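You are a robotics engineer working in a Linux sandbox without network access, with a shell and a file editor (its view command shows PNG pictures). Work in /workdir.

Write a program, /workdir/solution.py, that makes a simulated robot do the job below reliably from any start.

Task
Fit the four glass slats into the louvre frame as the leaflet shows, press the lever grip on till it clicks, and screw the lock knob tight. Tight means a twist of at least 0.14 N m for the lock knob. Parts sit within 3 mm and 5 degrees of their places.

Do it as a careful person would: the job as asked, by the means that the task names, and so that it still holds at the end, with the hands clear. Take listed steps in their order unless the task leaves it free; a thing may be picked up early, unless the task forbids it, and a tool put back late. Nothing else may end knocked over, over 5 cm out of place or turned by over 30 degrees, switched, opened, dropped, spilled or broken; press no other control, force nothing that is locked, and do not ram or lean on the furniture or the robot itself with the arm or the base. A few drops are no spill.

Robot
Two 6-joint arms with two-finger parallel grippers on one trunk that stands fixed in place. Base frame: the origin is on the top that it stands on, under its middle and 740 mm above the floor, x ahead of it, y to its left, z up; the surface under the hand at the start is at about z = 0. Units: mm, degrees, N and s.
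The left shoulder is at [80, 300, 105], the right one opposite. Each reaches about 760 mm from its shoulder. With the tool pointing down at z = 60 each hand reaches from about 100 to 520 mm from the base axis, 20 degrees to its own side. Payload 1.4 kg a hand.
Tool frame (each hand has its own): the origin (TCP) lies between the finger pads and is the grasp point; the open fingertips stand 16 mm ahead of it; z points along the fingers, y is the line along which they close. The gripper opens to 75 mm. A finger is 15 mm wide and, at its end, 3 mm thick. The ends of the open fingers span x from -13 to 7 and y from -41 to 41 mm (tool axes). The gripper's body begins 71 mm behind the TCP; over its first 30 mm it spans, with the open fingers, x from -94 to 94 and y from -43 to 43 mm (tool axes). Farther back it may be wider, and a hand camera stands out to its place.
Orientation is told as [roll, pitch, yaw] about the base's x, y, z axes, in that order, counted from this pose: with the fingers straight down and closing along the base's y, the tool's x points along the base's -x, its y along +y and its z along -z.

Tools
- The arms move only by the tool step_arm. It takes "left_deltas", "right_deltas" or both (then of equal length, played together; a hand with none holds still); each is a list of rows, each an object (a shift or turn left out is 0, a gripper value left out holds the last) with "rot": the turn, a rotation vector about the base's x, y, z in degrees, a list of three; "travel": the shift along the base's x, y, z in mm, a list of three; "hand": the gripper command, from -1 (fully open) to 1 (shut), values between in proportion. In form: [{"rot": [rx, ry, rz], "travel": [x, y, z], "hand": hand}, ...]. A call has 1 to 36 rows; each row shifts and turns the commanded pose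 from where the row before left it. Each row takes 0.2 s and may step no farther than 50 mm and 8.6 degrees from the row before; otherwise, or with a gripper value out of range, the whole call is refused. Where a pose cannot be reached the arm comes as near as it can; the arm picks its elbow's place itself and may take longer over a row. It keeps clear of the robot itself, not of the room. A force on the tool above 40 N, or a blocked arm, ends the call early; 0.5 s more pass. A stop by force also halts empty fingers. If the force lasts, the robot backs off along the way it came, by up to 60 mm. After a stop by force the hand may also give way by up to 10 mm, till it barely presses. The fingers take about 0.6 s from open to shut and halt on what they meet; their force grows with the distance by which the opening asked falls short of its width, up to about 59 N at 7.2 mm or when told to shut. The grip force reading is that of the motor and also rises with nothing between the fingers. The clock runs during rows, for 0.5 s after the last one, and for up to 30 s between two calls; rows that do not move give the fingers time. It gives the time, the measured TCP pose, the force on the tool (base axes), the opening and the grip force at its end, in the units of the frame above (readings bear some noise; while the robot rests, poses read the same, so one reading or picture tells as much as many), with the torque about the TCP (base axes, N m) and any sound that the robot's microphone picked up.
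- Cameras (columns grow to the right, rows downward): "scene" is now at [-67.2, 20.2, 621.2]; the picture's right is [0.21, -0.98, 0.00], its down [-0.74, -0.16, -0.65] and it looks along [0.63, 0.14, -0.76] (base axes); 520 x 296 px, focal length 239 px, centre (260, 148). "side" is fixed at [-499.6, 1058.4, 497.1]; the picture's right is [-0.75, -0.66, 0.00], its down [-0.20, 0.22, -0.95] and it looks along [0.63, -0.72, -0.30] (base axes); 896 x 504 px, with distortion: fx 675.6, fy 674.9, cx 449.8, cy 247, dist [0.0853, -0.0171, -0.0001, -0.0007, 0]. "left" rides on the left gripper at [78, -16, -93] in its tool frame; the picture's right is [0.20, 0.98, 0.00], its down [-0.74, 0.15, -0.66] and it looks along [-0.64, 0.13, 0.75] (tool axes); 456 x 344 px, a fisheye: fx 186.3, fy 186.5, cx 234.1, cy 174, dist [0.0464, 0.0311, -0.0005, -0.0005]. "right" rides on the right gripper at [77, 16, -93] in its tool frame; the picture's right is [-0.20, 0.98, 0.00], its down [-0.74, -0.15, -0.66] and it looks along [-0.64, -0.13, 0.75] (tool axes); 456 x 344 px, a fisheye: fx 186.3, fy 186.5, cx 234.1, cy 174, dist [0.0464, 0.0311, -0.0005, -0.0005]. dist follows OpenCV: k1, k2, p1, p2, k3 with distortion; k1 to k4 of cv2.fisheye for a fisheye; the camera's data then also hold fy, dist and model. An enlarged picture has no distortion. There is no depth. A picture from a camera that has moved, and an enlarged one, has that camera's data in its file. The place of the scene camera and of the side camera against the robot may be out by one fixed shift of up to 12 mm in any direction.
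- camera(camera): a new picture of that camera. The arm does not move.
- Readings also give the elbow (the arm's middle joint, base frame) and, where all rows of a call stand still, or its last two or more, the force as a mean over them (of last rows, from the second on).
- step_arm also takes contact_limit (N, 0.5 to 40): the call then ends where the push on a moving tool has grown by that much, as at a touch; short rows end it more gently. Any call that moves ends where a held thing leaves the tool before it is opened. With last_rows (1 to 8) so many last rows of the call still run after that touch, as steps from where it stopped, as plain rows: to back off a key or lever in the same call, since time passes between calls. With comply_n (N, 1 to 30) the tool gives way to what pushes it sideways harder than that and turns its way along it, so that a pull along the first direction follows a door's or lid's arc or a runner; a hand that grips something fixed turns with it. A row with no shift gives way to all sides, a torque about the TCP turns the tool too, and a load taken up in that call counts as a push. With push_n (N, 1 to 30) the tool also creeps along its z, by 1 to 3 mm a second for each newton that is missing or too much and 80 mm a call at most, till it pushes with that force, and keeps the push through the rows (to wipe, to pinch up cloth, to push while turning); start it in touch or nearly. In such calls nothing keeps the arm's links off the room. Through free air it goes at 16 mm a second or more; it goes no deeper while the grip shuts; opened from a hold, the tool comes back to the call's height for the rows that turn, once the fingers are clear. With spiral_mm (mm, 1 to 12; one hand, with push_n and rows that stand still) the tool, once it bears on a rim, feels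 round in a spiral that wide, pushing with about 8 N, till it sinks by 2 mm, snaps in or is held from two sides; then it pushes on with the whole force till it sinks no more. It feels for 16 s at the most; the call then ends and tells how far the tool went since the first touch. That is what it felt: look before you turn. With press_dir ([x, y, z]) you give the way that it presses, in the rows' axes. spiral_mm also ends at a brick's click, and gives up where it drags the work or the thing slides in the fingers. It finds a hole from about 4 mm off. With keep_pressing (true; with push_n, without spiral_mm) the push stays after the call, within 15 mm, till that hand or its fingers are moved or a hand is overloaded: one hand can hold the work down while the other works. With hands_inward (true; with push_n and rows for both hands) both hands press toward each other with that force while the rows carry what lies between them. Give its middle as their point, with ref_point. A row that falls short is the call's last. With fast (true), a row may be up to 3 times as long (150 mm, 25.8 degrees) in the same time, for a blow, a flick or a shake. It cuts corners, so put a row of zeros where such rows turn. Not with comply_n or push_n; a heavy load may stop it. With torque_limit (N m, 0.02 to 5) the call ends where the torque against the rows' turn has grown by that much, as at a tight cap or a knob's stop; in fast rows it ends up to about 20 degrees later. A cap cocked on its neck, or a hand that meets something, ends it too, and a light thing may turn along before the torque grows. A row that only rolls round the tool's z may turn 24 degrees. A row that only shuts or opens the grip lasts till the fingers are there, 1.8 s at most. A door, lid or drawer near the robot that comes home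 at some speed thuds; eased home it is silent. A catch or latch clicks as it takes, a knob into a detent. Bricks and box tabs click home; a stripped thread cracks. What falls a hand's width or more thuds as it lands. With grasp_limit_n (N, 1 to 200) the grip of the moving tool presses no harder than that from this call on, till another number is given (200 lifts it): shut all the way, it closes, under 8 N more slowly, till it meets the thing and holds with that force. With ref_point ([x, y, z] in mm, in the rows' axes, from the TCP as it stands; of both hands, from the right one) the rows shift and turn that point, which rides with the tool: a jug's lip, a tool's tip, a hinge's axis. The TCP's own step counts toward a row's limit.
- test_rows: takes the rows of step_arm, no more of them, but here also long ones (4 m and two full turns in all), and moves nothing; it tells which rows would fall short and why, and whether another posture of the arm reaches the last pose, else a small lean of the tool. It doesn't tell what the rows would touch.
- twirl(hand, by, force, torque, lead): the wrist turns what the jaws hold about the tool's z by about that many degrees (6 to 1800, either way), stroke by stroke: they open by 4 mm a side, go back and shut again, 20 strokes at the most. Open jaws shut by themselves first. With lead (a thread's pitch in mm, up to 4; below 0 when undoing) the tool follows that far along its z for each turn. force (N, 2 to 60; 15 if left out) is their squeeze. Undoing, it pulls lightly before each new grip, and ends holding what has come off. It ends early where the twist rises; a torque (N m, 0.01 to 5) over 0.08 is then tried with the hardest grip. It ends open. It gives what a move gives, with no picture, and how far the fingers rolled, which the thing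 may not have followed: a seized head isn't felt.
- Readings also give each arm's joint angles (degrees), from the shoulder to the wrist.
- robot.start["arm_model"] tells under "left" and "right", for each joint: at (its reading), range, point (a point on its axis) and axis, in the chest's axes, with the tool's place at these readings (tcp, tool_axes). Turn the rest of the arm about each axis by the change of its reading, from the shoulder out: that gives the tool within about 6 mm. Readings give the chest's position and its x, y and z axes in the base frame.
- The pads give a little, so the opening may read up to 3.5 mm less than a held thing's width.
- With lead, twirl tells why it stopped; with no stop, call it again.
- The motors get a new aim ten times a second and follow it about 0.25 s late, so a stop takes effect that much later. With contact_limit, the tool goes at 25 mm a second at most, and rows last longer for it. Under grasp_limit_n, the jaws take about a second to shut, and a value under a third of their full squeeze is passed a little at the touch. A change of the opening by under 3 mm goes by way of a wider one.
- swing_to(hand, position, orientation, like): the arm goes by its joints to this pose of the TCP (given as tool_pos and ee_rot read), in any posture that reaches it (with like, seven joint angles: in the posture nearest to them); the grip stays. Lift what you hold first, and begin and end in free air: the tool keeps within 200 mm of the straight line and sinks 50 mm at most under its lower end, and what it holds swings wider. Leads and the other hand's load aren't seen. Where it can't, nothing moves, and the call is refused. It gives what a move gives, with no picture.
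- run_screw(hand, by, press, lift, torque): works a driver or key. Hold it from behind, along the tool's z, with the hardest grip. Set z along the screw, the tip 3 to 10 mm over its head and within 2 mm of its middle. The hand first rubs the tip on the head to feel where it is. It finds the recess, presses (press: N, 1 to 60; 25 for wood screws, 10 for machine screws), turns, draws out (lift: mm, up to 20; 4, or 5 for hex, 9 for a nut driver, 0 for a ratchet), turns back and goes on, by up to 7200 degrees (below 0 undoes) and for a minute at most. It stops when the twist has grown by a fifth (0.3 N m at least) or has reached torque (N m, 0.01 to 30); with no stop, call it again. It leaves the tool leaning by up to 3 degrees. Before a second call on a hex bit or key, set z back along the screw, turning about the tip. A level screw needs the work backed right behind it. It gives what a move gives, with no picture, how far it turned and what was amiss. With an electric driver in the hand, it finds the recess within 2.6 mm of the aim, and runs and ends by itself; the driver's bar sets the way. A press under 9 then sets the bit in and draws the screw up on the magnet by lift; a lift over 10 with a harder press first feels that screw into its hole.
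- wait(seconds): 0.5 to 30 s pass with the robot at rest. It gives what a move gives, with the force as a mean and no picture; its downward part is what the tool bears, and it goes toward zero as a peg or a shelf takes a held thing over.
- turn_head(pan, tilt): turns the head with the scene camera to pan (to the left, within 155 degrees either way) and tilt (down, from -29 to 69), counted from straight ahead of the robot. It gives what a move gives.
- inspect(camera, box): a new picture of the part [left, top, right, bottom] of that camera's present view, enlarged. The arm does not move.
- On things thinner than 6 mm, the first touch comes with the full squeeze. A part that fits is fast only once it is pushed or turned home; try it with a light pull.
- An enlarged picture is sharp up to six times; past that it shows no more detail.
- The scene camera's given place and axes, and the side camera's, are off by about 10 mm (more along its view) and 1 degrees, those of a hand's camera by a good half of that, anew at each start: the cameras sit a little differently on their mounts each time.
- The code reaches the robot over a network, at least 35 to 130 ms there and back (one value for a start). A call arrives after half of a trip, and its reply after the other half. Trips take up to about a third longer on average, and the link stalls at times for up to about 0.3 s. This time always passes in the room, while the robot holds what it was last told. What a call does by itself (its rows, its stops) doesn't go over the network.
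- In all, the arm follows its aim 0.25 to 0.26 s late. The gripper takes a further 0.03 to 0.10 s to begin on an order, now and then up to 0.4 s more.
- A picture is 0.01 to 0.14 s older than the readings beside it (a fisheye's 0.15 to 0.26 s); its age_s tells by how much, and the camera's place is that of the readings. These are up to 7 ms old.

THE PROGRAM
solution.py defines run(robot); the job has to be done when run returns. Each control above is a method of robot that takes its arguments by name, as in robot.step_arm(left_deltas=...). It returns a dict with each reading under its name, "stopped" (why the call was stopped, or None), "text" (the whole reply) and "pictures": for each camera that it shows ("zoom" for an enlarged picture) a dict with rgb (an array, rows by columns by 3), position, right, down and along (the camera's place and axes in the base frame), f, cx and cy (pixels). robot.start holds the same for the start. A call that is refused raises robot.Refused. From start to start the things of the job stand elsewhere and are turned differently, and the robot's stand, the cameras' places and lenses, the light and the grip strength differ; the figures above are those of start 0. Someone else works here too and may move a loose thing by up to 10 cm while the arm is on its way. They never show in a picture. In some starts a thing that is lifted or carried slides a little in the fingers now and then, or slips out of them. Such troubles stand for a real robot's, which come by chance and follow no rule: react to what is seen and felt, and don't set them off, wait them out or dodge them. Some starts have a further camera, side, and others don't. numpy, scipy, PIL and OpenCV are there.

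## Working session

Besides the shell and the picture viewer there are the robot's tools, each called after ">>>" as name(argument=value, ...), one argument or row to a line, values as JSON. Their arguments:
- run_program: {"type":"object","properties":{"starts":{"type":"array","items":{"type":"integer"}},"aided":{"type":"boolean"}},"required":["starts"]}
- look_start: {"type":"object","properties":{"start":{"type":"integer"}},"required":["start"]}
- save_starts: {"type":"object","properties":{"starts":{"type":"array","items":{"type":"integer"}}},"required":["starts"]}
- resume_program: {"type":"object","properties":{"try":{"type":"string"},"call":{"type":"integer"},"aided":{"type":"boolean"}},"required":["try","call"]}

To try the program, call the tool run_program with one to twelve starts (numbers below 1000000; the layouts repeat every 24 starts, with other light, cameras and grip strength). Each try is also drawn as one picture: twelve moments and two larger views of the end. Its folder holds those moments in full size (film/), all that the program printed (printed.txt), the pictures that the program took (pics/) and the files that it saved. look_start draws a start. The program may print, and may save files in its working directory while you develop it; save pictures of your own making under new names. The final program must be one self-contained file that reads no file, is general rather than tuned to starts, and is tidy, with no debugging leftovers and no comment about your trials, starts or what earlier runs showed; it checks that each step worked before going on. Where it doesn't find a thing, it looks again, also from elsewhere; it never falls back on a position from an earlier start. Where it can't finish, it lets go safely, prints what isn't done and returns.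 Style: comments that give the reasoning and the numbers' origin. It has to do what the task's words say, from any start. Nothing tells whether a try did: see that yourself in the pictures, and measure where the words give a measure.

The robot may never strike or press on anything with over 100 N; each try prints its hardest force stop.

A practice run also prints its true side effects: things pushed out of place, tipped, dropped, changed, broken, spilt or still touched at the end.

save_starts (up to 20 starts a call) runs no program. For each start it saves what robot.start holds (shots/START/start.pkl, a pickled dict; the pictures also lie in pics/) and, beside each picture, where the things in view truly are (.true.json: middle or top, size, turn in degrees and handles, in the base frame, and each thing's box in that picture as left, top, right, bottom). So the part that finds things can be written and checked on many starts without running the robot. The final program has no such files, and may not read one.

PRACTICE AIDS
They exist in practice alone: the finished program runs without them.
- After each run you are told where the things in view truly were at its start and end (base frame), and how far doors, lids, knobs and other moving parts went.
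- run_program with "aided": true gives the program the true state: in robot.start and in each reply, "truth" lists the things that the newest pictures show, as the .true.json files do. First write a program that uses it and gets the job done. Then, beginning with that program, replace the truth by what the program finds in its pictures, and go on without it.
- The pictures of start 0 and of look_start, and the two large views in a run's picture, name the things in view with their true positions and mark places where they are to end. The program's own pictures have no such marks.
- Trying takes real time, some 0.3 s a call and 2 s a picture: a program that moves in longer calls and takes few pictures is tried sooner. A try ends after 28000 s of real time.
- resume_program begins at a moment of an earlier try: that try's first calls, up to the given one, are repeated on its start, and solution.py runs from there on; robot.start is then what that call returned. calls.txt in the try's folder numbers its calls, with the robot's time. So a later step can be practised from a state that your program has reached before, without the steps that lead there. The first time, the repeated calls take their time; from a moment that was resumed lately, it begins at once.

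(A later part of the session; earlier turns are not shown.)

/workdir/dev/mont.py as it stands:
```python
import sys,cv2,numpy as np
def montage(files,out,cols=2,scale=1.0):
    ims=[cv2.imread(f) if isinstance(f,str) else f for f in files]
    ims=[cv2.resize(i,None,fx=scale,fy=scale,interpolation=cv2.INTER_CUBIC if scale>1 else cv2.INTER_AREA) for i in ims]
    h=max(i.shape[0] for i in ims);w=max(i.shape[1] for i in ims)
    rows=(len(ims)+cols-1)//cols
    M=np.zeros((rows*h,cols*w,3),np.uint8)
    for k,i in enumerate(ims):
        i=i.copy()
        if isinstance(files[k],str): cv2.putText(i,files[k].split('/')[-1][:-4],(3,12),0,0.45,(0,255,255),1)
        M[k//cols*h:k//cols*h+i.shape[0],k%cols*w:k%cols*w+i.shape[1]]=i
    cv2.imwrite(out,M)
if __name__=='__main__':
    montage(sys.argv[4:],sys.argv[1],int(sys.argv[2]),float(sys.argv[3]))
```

View /tmp/m371.png

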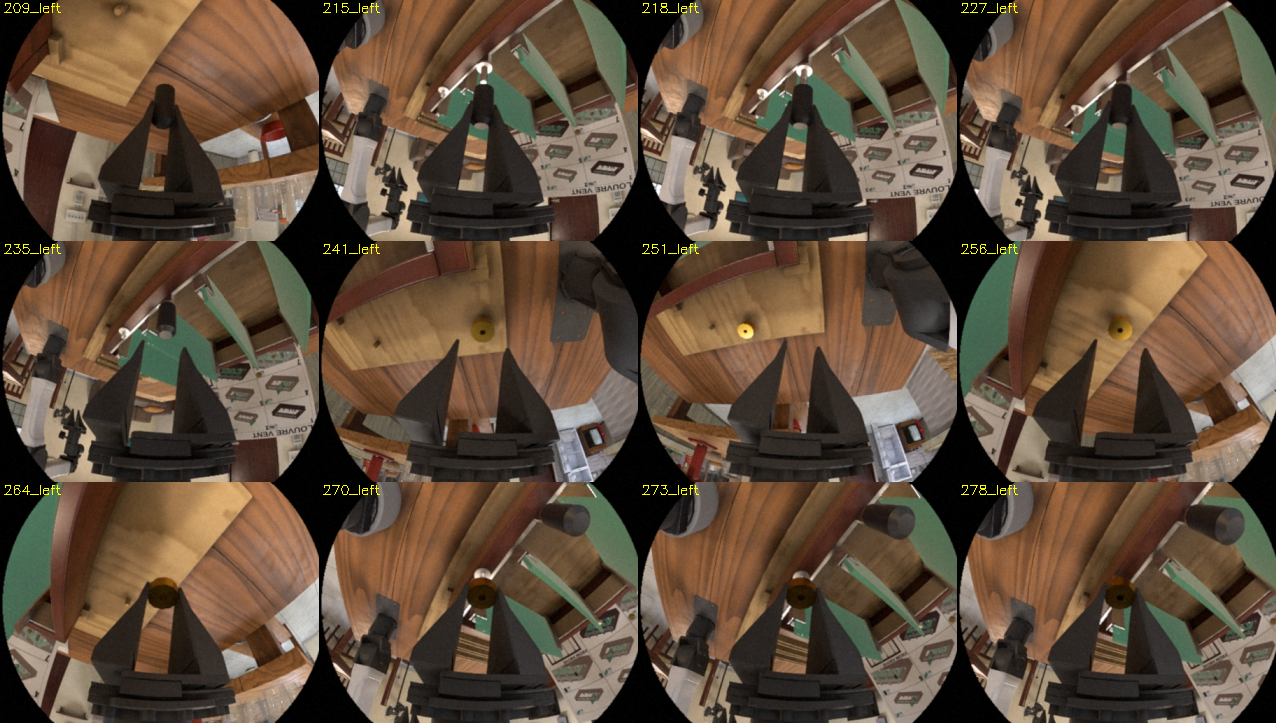

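>>> run_program(
  starts=[372,373,375,376,377,379,380,381,382,383,395,398],
)

```text
start 372: the program ran to its end; ended at 845 s after 347 calls; force stops 0; side effects: none; picture: runs/074_start372/film.png
truly, at the start (base frame, mm): glass slat middle [365.0, -60.0, 62.0], turned -90.0 degrees; glass slat middle [365.0, -103.0, 62.0], turned -90.0 degrees; glass slat middle [365.0, -146.0, 62.0], turned -90.0 degrees; glass slat middle [365.0, -189.0, 62.0], turned -90.0 degrees; lever grip middle [228.0, 434.0, 32.0], turned -9.0 degrees; lock knob middle [352.0, 539.0, 9.0], turned -52.0 degrees; louvre frame middle [365.0, 190.0, 68.0], turned -90.0 degrees; louvre work board middle [385.0, 140.0, 17.0], turned -90.0 degrees
truly, at the end (base frame, mm): glass slat middle [365.0, 323.0, 72.0], turned -90.0 degrees; glass slat middle [364.0, 234.0, 72.0], turned -90.0 degrees; glass slat middle [364.0, 146.0, 72.0], turned -90.0 degrees; glass slat middle [367.0, 56.0, 72.0], turned -90.0 degrees; lever grip middle [264.0, 190.0, 120.0], turned -28.0 degrees; lock knob middle [252.0, 101.0, 94.0], turned -153.0 degrees; louvre frame middle [365.0, 190.0, 68.0], turned -90.0 degrees
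The louvre is assembled.

start 373: the program ran to its end; ended at 874 s after 357 calls; force stops 0; side effects: none; picture: runs/074_start373/film.png
truly, at the start (base frame, mm): glass slat middle [365.0, -110.0, 62.0], turned -90.0 degrees; glass slat middle [365.0, -153.0, 62.0], turned -90.0 degrees; glass slat middle [365.0, -196.0, 62.0], turned -90.0 degrees; glass slat middle [365.0, -239.0, 62.0], turned -90.0 degrees; lever grip middle [375.0, 431.0, 32.0], turned 16.0 degrees; lock knob middle [427.0, 468.0, 9.0], turned 74.0 degrees; press barrel middle [275.0, 500.0, -200.0], turned 0.0 degrees; press lid middle [165.0, 510.0, -229.0], turned 0.0 degrees; louvre frame middle [365.0, 140.0, 68.0], turned -90.0 degrees; louvre work board middle [385.0, 90.0, 17.0], turned -90.0 degrees; press stand middle [425.0, 460.0, -215.0], turned 0.0 degrees; tambi press work board middle [425.0, 470.0, -235.0], turned 0.0 degrees
truly, at the end (base frame, mm): glass slat middle [364.0, 273.0, 72.0], turned -90.0 degrees; glass slat middle [366.0, 185.0, 72.0], turned -90.0 degrees; glass slat middle [366.0, 95.0, 72.0], turned -90.0 degrees; glass slat middle [366.0, 6.0, 72.0], turned -90.0 degrees; lever grip middle [264.0, 140.0, 120.0], turned -45.0 degrees; lock knob middle [252.0, 51.0, 94.0], turned -96.0 degrees; press barrel middle [275.0, 500.0, -200.0], turned 0.0 degrees; press lid middle [165.0, 510.0, -229.0], turned 0.0 degrees
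The louvre is assembled.

start 375: the program ran to its end; ended at 851 s after 348 calls; force stops 0; side effects: none; picture: runs/074_start375/film.png
truly, at the start (base frame, mm): glass slat middle [365.0, -60.0, 62.0], turned -90.0 degrees; glass slat middle [365.0, -103.0, 62.0], turned -90.0 degrees; glass slat middle [365.0, -146.0, 62.0], turned -90.0 degrees; glass slat middle [365.0, -189.0, 62.0], turned -90.0 degrees; lever grip middle [333.0, 445.0, 32.0], turned -125.0 degrees; lock knob middle [399.0, 548.0, 9.0], turned 23.0 degrees; press barrel middle [275.0, 550.0, -200.0], turned 0.0 degrees; press lid middle [165.0, 560.0, -229.0], turned 0.0 degrees; louvre frame middle [365.0, 190.0, 68.0], turned -90.0 degrees; press stand middle [425.0, 510.0, -215.0], turned 0.0 degrees; tambi press work board middle [425.0, 520.0, -235.0], turned 0.0 degrees; louvre work board middle [385.0, 140.0, 17.0], turned -90.0 degrees
truly, at the end (base frame, mm): glass slat middle [364.0, 323.0, 72.0], turned -90.0 degrees; glass slat middle [364.0, 234.0, 72.0], turned -90.0 degrees; glass slat middle [366.0, 145.0, 72.0], turned -90.0 degrees; glass slat middle [366.0, 56.0, 72.0], turned -90.0 degrees; lever grip middle [264.0, 190.0, 120.0], turned -144.0 degrees; lock knob middle [252.0, 101.0, 94.0], turned -177.0 degrees; press barrel middle [275.0, 550.0, -200.0], turned 0.0 degrees; louvre frame middle [365.0, 190.0, 68.0], turned -90.0 degrees; press lid middle [165.0, 560.0, -229.0], turned 0.0 degrees
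The louvre is assembled.

start 376: the program ran to its end; ended at 891 s after 368 calls; force stops 0; side effects: none; picture: runs/074_start376/film.png
truly, at the start (base frame, mm): glass slat middle [365.0, -60.0, 62.0], turned -90.0 degrees; glass slat middle [365.0, -103.0, 62.0], turned -90.0 degrees; glass slat middle [365.0, -146.0, 62.0], turned -90.0 degrees; glass slat middle [365.0, -189.0, 62.0], turned -90.0 degrees; lever grip middle [311.0, 522.0, 10.0], turned 2.0 degrees; lock knob middle [418.0, 544.0, 9.0], turned -7.0 degrees; louvre frame middle [365.0, 190.0, 68.0], turned -90.0 degrees; tambi press work board middle [425.0, 520.0, -235.0], turned 0.0 degrees; louvre work board middle [385.0, 140.0, 17.0], turned -90.0 degrees
truly, at the end (base frame, mm): glass slat middle [364.0, 324.0, 72.0], turned -90.0 degrees; glass slat middle [364.0, 235.0, 72.0], turned -90.0 degrees; glass slat middle [364.0, 146.0, 72.0], turned -90.0 degrees; glass slat middle [366.0, 56.0, 72.0], turned -90.0 degrees; lever grip middle [264.0, 190.0, 120.0], turned -93.0 degrees; lock knob middle [252.0, 101.0, 94.0], turned 163.0 degrees; louvre frame middle [365.0, 190.0, 68.0], turned -90.0 degrees
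The louvre is assembled.

start 377: the program ran to its end; ended at 821 s after 332 calls; force stops 0; side effects: none; picture: runs/074_start377/film.png
truly, at the start (base frame, mm): glass slat middle [315.0, -110.0, 62.0], turned -90.0 degrees; glass slat middle [315.0, -153.0, 62.0], turned -90.0 degrees; glass slat middle [315.0, -196.0, 62.0], turned -90.0 degrees; glass slat middle [315.0, -239.0, 62.0], turned -90.0 degrees; lever grip middle [295.0, 413.0, 32.0], turned 117.0 degrees; lock knob middle [419.0, 444.0, 21.0], turned -139.0 degrees; louvre frame middle [315.0, 140.0, 68.0], turned -90.0 degrees; louvre work board middle [335.0, 90.0, 17.0], turned -90.0 degrees; louvre leaflet middle [627.0, 62.0, 133.0], turned -92.0 degrees
truly, at the end (base frame, mm): glass slat middle [315.0, 273.0, 72.0], turned -90.0 degrees; glass slat middle [314.0, 184.0, 72.0], turned -90.0 degrees; glass slat middle [315.0, 95.0, 72.0], turned -90.0 degrees; glass slat middle [317.0, 6.0, 72.0], turned -90.0 degrees; lever grip middle [214.0, 140.0, 120.0], turned 56.0 degrees; lock knob middle [202.0, 51.0, 94.0], turned 142.0 degrees; louvre frame middle [315.0, 140.0, 68.0], turned -90.0 degrees
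The louvre is assembled.

start 379: the program ran to its end; ended at 944 s after 397 calls; force stops 0; side effects: none; picture: runs/074_start379/film.png
truly, at the start (base frame, mm): glass slat middle [365.0, -110.0, 62.0], turned -90.0 degrees; glass slat middle [365.0, -153.0, 62.0], turned -90.0 degrees; glass slat middle [365.0, -196.0, 62.0], turned -90.0 degrees; glass slat middle [365.0, -239.0, 62.0], turned -90.0 degrees; lever grip middle [268.0, 362.0, 32.0], turned 103.0 degrees; lock knob middle [243.0, 439.0, 21.0], turned -162.0 degrees; louvre frame middle [365.0, 140.0, 68.0], turned -90.0 degrees; louvre work board middle [385.0, 90.0, 17.0], turned -90.0 degrees; louvre leaflet middle [673.0, 89.0, 133.0], turned -89.0 degrees
truly, at the end (base frame, mm): glass slat middle [364.0, 273.0, 72.0], turned -90.0 degrees; glass slat middle [364.0, 185.0, 72.0], turned -90.0 degrees; glass slat middle [366.0, 95.0, 72.0], turned -90.0 degrees; glass slat middle [367.0, 6.0, 72.0], turned -90.0 degrees; lever grip middle [264.0, 140.0, 120.0], turned -7.0 degrees; lock knob middle [252.0, 51.0, 94.0], turned 97.0 degrees
The louvre is assembled.

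start 380: the program ran to its end; ended at 903 s after 358 calls; force stops 0; side effects: none; picture: runs/074_start380/film.png
truly, at the start (base frame, mm): glass slat middle [365.0, -60.0, 62.0], turned -90.0 degrees; glass slat middle [365.0, -103.0, 62.0], turned -90.0 degrees; glass slat middle [365.0, -146.0, 62.0], turned -90.0 degrees; glass slat middle [365.0, -189.0, 62.0], turned -90.0 degrees; lever grip middle [308.0, 446.0, 32.0], turned 10.0 degrees; lock knob middle [433.0, 520.0, 9.0], turned 179.0 degrees; louvre frame middle [365.0, 190.0, 68.0], turned -90.0 degrees; stove work board middle [425.0, -240.0, -239.0], turned 0.0 degrees; tambi press work board middle [425.0, 520.0, -235.0], turned 0.0 degrees; louvre work board middle [385.0, 140.0, 17.0], turned -90.0 degrees
truly, at the end (base frame, mm): glass slat middle [363.0, 323.0, 72.0], turned -90.0 degrees; glass slat middle [364.0, 235.0, 72.0], turned -90.0 degrees; glass slat middle [363.0, 145.0, 72.0], turned -90.0 degrees; glass slat middle [366.0, 56.0, 72.0], turned -90.0 degrees; lever grip middle [264.0, 190.0, 120.0], turned -9.0 degrees; lock knob middle [252.0, 101.0, 94.0], turned 29.0 degrees; louvre frame middle [365.0, 190.0, 68.0], turned -90.0 degrees
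The louvre is assembled.

start 381: the program ran to its end; ended at 923 s after 392 calls; force stops 0; side effects: none; picture: runs/074_start381/film.png
truly, at the start (base frame, mm): glass slat middle [365.0, -60.0, 62.0], turned -90.0 degrees; glass slat middle [365.0, -103.0, 62.0], turned -90.0 degrees; glass slat middle [365.0, -146.0, 62.0], turned -90.0 degrees; glass slat middle [365.0, -189.0, 62.0], turned -90.0 degrees; lever grip middle [259.0, 412.0, 32.0], turned -108.0 degrees; lock knob middle [388.0, 523.0, 9.0], turned -123.0 degrees; louvre frame middle [365.0, 190.0, 68.0], turned -90.0 degrees; stove work board middle [425.0, -240.0, -239.0], turned 0.0 degrees; louvre work board middle [385.0, 140.0, 17.0], turned -90.0 degrees
truly, at the end (base frame, mm): glass slat middle [366.0, 323.0, 72.0], turned -90.0 degrees; glass slat middle [364.0, 235.0, 72.0], turned -90.0 degrees; glass slat middle [363.0, 146.0, 72.0], turned -90.0 degrees; glass slat middle [366.0, 57.0, 72.0], turned -90.0 degrees; lever grip middle [264.0, 190.0, 120.0], turned 142.0 degrees; lock knob middle [252.0, 101.0, 94.0], turned 96.0 degrees; louvre frame middle [365.0, 190.0, 68.0], turned -90.0 degrees
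The louvre is assembled.

start 382: the program ran to its end; ended at 945 s after 392 calls; force stops 0; side effects: none; picture: runs/074_start382/film.png
truly, at the start (base frame, mm): glass slat middle [365.0, -10.0, 62.0], turned -90.0 degrees; glass slat middle [365.0, -53.0, 62.0], turned -90.0 degrees; glass slat middle [365.0, -96.0, 62.0], turned -90.0 degrees; glass slat middle [365.0, -139.0, 62.0], turned -90.0 degrees; lever grip middle [253.0, 529.0, 32.0], turned -167.0 degrees; lock knob middle [379.0, 580.0, 9.0], turned -156.0 degrees; louvre frame middle [365.0, 240.0, 68.0], turned -90.0 degrees; louvre work board middle [385.0, 190.0, 17.0], turned -90.0 degrees; louvre leaflet middle [670.0, 167.0, 133.0], turned -90.0 degrees
truly, at the end (base frame, mm): glass slat middle [367.0, 373.0, 72.0], turned -90.0 degrees; glass slat middle [364.0, 285.0, 72.0], turned -90.0 degrees; glass slat middle [364.0, 196.0, 72.0], turned -90.0 degrees; glass slat middle [364.0, 106.0, 72.0], turned -90.0 degrees; lever grip middle [264.0, 240.0, 120.0], turned 125.0 degrees; lock knob middle [252.0, 151.0, 94.0], turned 35.0 degrees; louvre frame middle [365.0, 240.0, 68.0], turned -90.0 degrees; louvre work board middle [385.0, 190.0, 17.0], turned -90.0 degrees
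Trouble: the left arm stopped in row 19 (left hand): the held thing left the tool; the commanded pose is now the measured one
The louvre is assembled.

start 383: the program ran to its end; ended at 889 s after 355 calls; force stops 0; side effects: none; picture: runs/074_start383/film.png
truly, at the start (base frame, mm): glass slat middle [365.0, -60.0, 62.0], turned -90.0 degrees; glass slat middle [365.0, -103.0, 62.0], turned -90.0 degrees; glass slat middle [365.0, -146.0, 62.0], turned -90.0 degrees; glass slat middle [365.0, -189.0, 62.0], turned -90.0 degrees; lever grip middle [380.0, 512.0, 20.0], turned -112.0 degrees; lock knob middle [363.0, 426.0, 21.0], turned -152.0 degrees; louvre frame middle [365.0, 190.0, 68.0], turned -90.0 degrees; louvre work board middle [385.0, 140.0, 17.0], turned -90.0 degrees; louvre leaflet middle [679.0, 160.0, 133.0], turned -89.0 degrees
truly, at the end (base frame, mm): glass slat middle [364.0, 323.0, 72.0], turned -90.0 degrees; glass slat middle [365.0, 234.0, 72.0], turned -90.0 degrees; glass slat middle [366.0, 145.0, 72.0], turned -90.0 degrees; glass slat middle [365.0, 56.0, 72.0], turned -90.0 degrees; lever grip middle [264.0, 190.0, 120.0], turned -171.0 degrees; lock knob middle [252.0, 101.0, 94.0], turned 28.0 degrees; louvre frame middle [365.0, 190.0, 68.0], turned -90.0 degrees
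The louvre is assembled.

start 395: the program ran to its end; ended at 908 s after 363 calls; force stops 0; side effects: none; picture: runs/074_start395/film.png
truly, at the start (base frame, mm): glass slat middle [315.0, -160.0, 62.0], turned -90.0 degrees; glass slat middle [315.0, -203.0, 62.0], turned -90.0 degrees; glass slat middle [314.0, -246.0, 62.0], turned -90.0 degrees; glass slat middle [315.0, -291.0, 62.0], turned -90.0 degrees; lever grip middle [405.0, 418.0, 20.0], turned -179.0 degrees; lock knob middle [195.0, 355.0, 21.0], turned -49.0 degrees; louvre frame middle [315.0, 90.0, 68.0], turned -90.0 degrees; louvre work board middle [335.0, 40.0, 17.0], turned -90.0 degrees; louvre leaflet middle [615.0, 40.0, 133.0], turned -90.0 degrees; stove tank middle [375.0, -360.0, -199.0], turned 0.0 degrees; stove work board middle [375.0, -340.0, -239.0], turned 0.0 degrees
truly, at the end (base frame, mm): glass slat middle [316.0, 223.0, 72.0], turned -90.0 degrees; glass slat middle [316.0, 134.0, 72.0], turned -90.0 degrees; glass slat middle [316.0, 45.0, 72.0], turned -90.0 degrees; glass slat middle [316.0, -43.0, 72.0], turned -90.0 degrees; lever grip middle [214.0, 90.0, 120.0], turned 101.0 degrees; lock knob middle [202.0, 1.0, 94.0], turned 171.0 degrees
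The louvre is assembled.

start 398: the program ran to its end; ended at 889 s after 356 calls; force stops 0; side effects: none; picture: runs/074_start398/film.png
truly, at the start (base frame, mm): glass slat middle [365.0, -160.0, 62.0], turned -90.0 degrees; glass slat middle [365.0, -203.0, 62.0], turned -90.0 degrees; glass slat middle [365.0, -246.0, 62.0], turned -90.0 degrees; glass slat middle [365.0, -289.0, 62.0], turned -90.0 degrees; lever grip middle [325.0, 325.0, 32.0], turned -33.0 degrees; lock knob middle [428.0, 444.0, 9.0], turned -34.0 degrees; louvre frame middle [365.0, 90.0, 68.0], turned -90.0 degrees; louvre work board middle [385.0, 40.0, 17.0], turned -90.0 degrees; louvre leaflet middle [676.0, 38.0, 133.0], turned -90.0 degrees; tambi press work board middle [425.0, 420.0, -235.0], turned 0.0 degrees
truly, at the end (base frame, mm): glass slat middle [364.0, 224.0, 72.0], turned -90.0 degrees; glass slat middle [365.0, 134.0, 72.0], turned -90.0 degrees; glass slat middle [365.0, 45.0, 72.0], turned -90.0 degrees; glass slat middle [366.0, -44.0, 72.0], turned -90.0 degrees; lever grip middle [264.0, 90.0, 120.0], turned -62.0 degrees; lock knob middle [252.0, 1.0, 94.0], turned 156.0 degrees
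The louvre is assembled.
```

View /workdir/runs/074_start382/film.png

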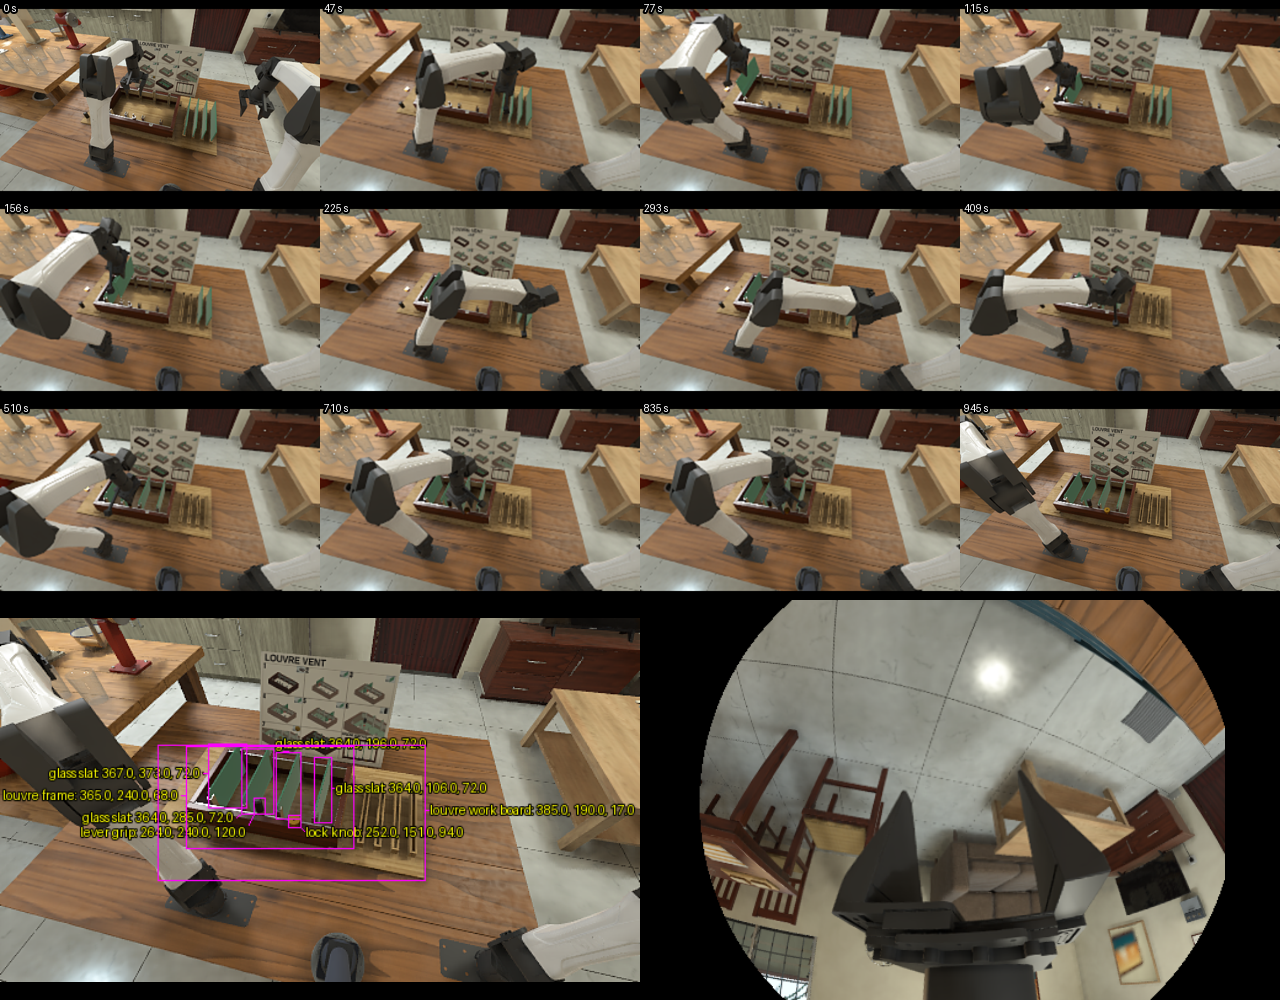

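```bash
cd /workdir && p=runs/074_start382/pics; f=$(ls $p/*_left.png | tail -30); python3 dev/mont.py /tmp/m382.png 6 0.5 $f; cmp solution.py dev/final_073.py && cmp solution.py runs/074_start382/solution.py && echo same; sed -n 1,40p solution.py; tail -22 solution.py
```

```text
same
"""Assemble the louvre vent: four glass slats, the lever grip and the lock knob.

The arms' readings are some millimetres and degrees off, so every fine move is
steered by the hand camera. Each thing is modelled as a few convex solids whose
outlines are fitted to the edges in a picture. The frame's outline tells where
the camera is, the fingers' where the tool is, and a part's how it lies or is
held. Units: mm, degrees, N.

Unless said otherwise, poses are in "frame axes": the origin lies on the table
under the middle of the louvre frame, x runs along the slats away from the lever,
y to the left of that and z up.
"""
import contextlib
import itertools

import cv2
import numpy as np
from scipy.ndimage import gaussian_filter1d
from scipy.spatial import ConvexHull
from scipy.spatial.transform import Rotation


class Trouble(Exception):
    """A step did not work out; the text says what was seen or felt."""


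class Shortfall(Trouble):
    """The robot went only as far as it could without meeting itself."""


# ---------------------------------------------------------------- geometry

X, Y, Z = np.eye(3)
DOWN = np.diag([-1.0, 1.0, -1.0])  # the tool's axes at roll = pitch = yaw = 0
norm = np.linalg.norm


def unit(v):
    return v / (norm(v, axis=-1, keepdims=True) + 1e-12)

        if clear and count in (2, 4):
            attempt(bench, Bench.take_bearings)  # the frame itself may have been moved
    return False


def stand_back(bench):
    """Park with an empty hand. What can't be put back is lowered till something bears it."""
    if bench.holding:
        ease_down(bench.busy, 4)
        release(bench.busy, bench.busy.width + 20, HOVER)
    bench.park()


def run(robot):
    bench = Bench(robot)
    steps = [(f"slat {number}", fit_slat, slot) for number, slot in enumerate(SLOTS, 1)]
    steps += [("the lever grip", fit_grip), ("the lock knob", fit_knob)]
    if persist(bench, Bench.begin):
        while steps and persist(bench, *steps[0][1:]):
            steps.pop(0)
    persist(bench, stand_back)
    print("Not done: " + ", ".join(step[0] for step in steps) if steps else "The louvre is assembled.")
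```

View /tmp/m382.png

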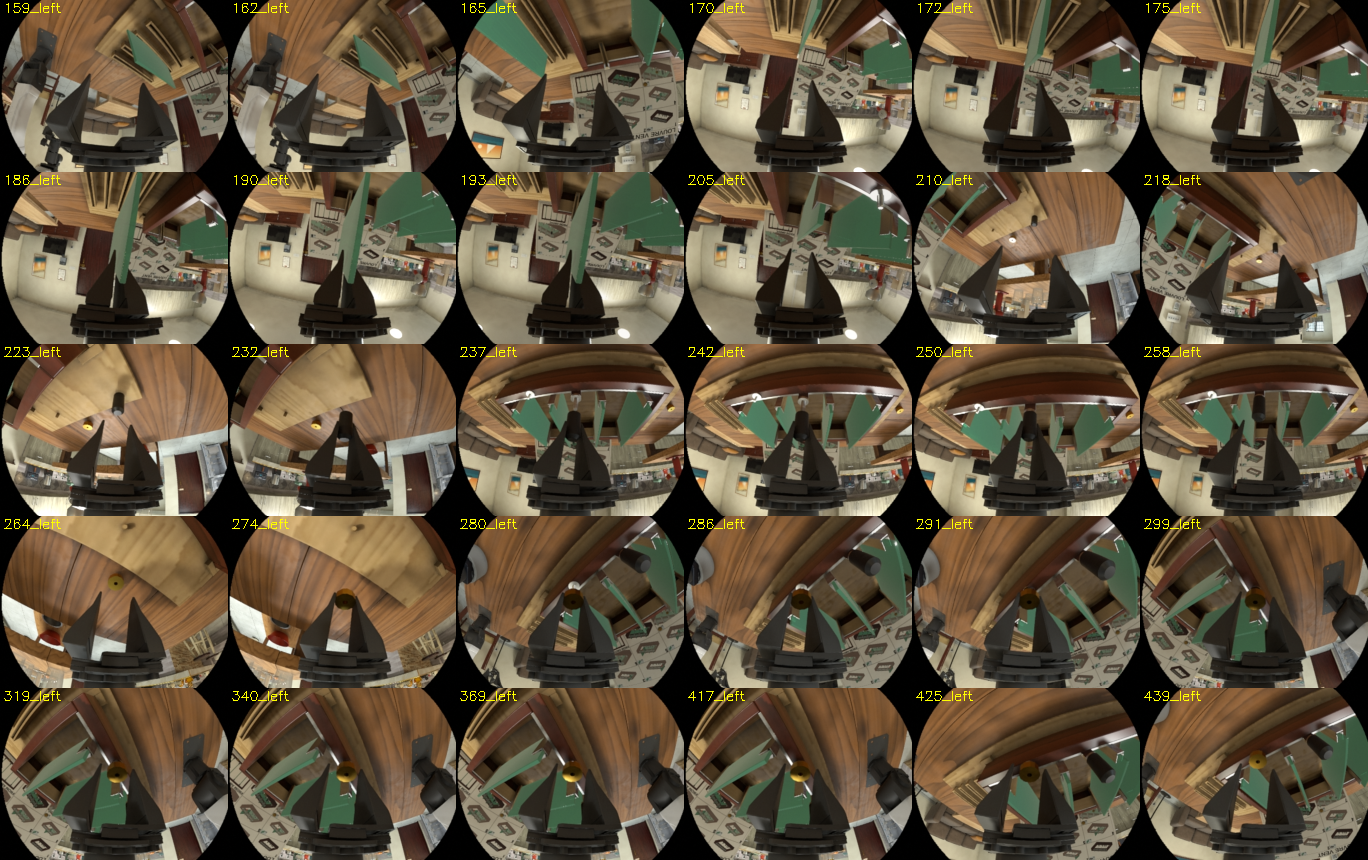

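```bash
cd /workdir && p=runs/074_start382/pics; f=$(ls $p/*_left.png $p/*_right.png | sort | awk -F/ '$NF>="120" && $NF<"171"'); python3 dev/mont.py /tmp/m382b.png 4 0.7 $f
```

```text
(no output)
```

View /tmp/m382b.png

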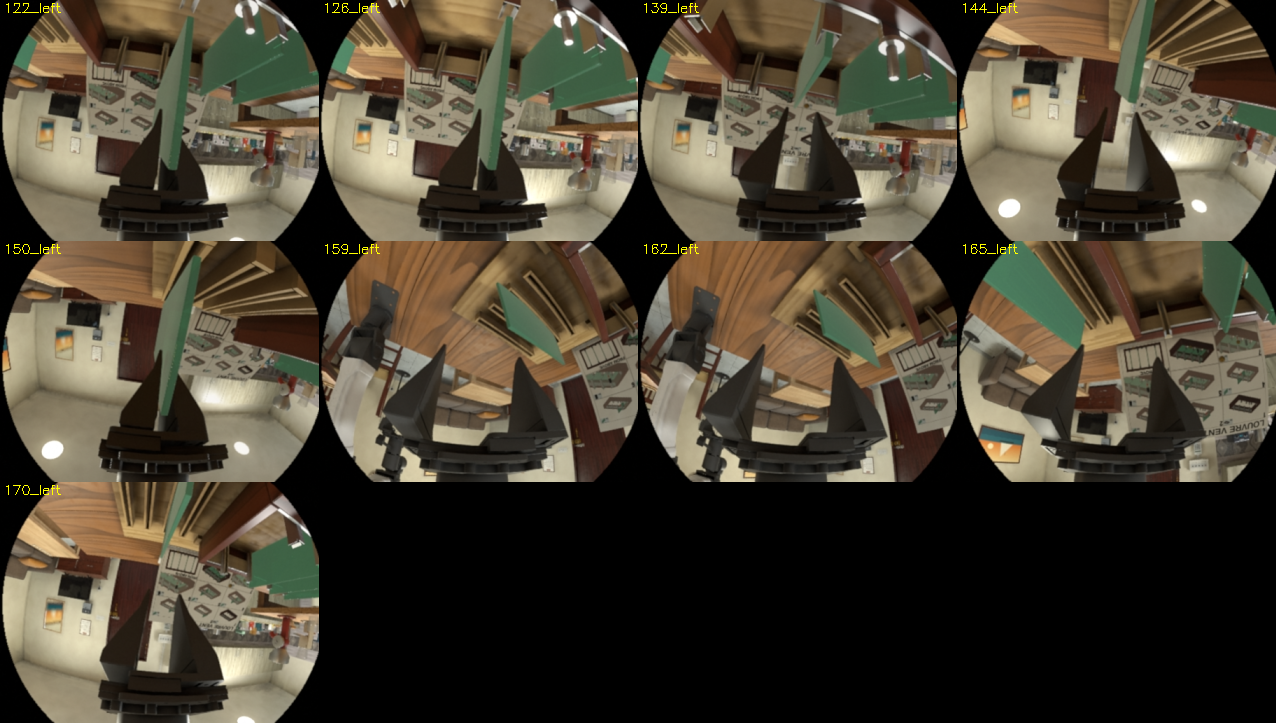

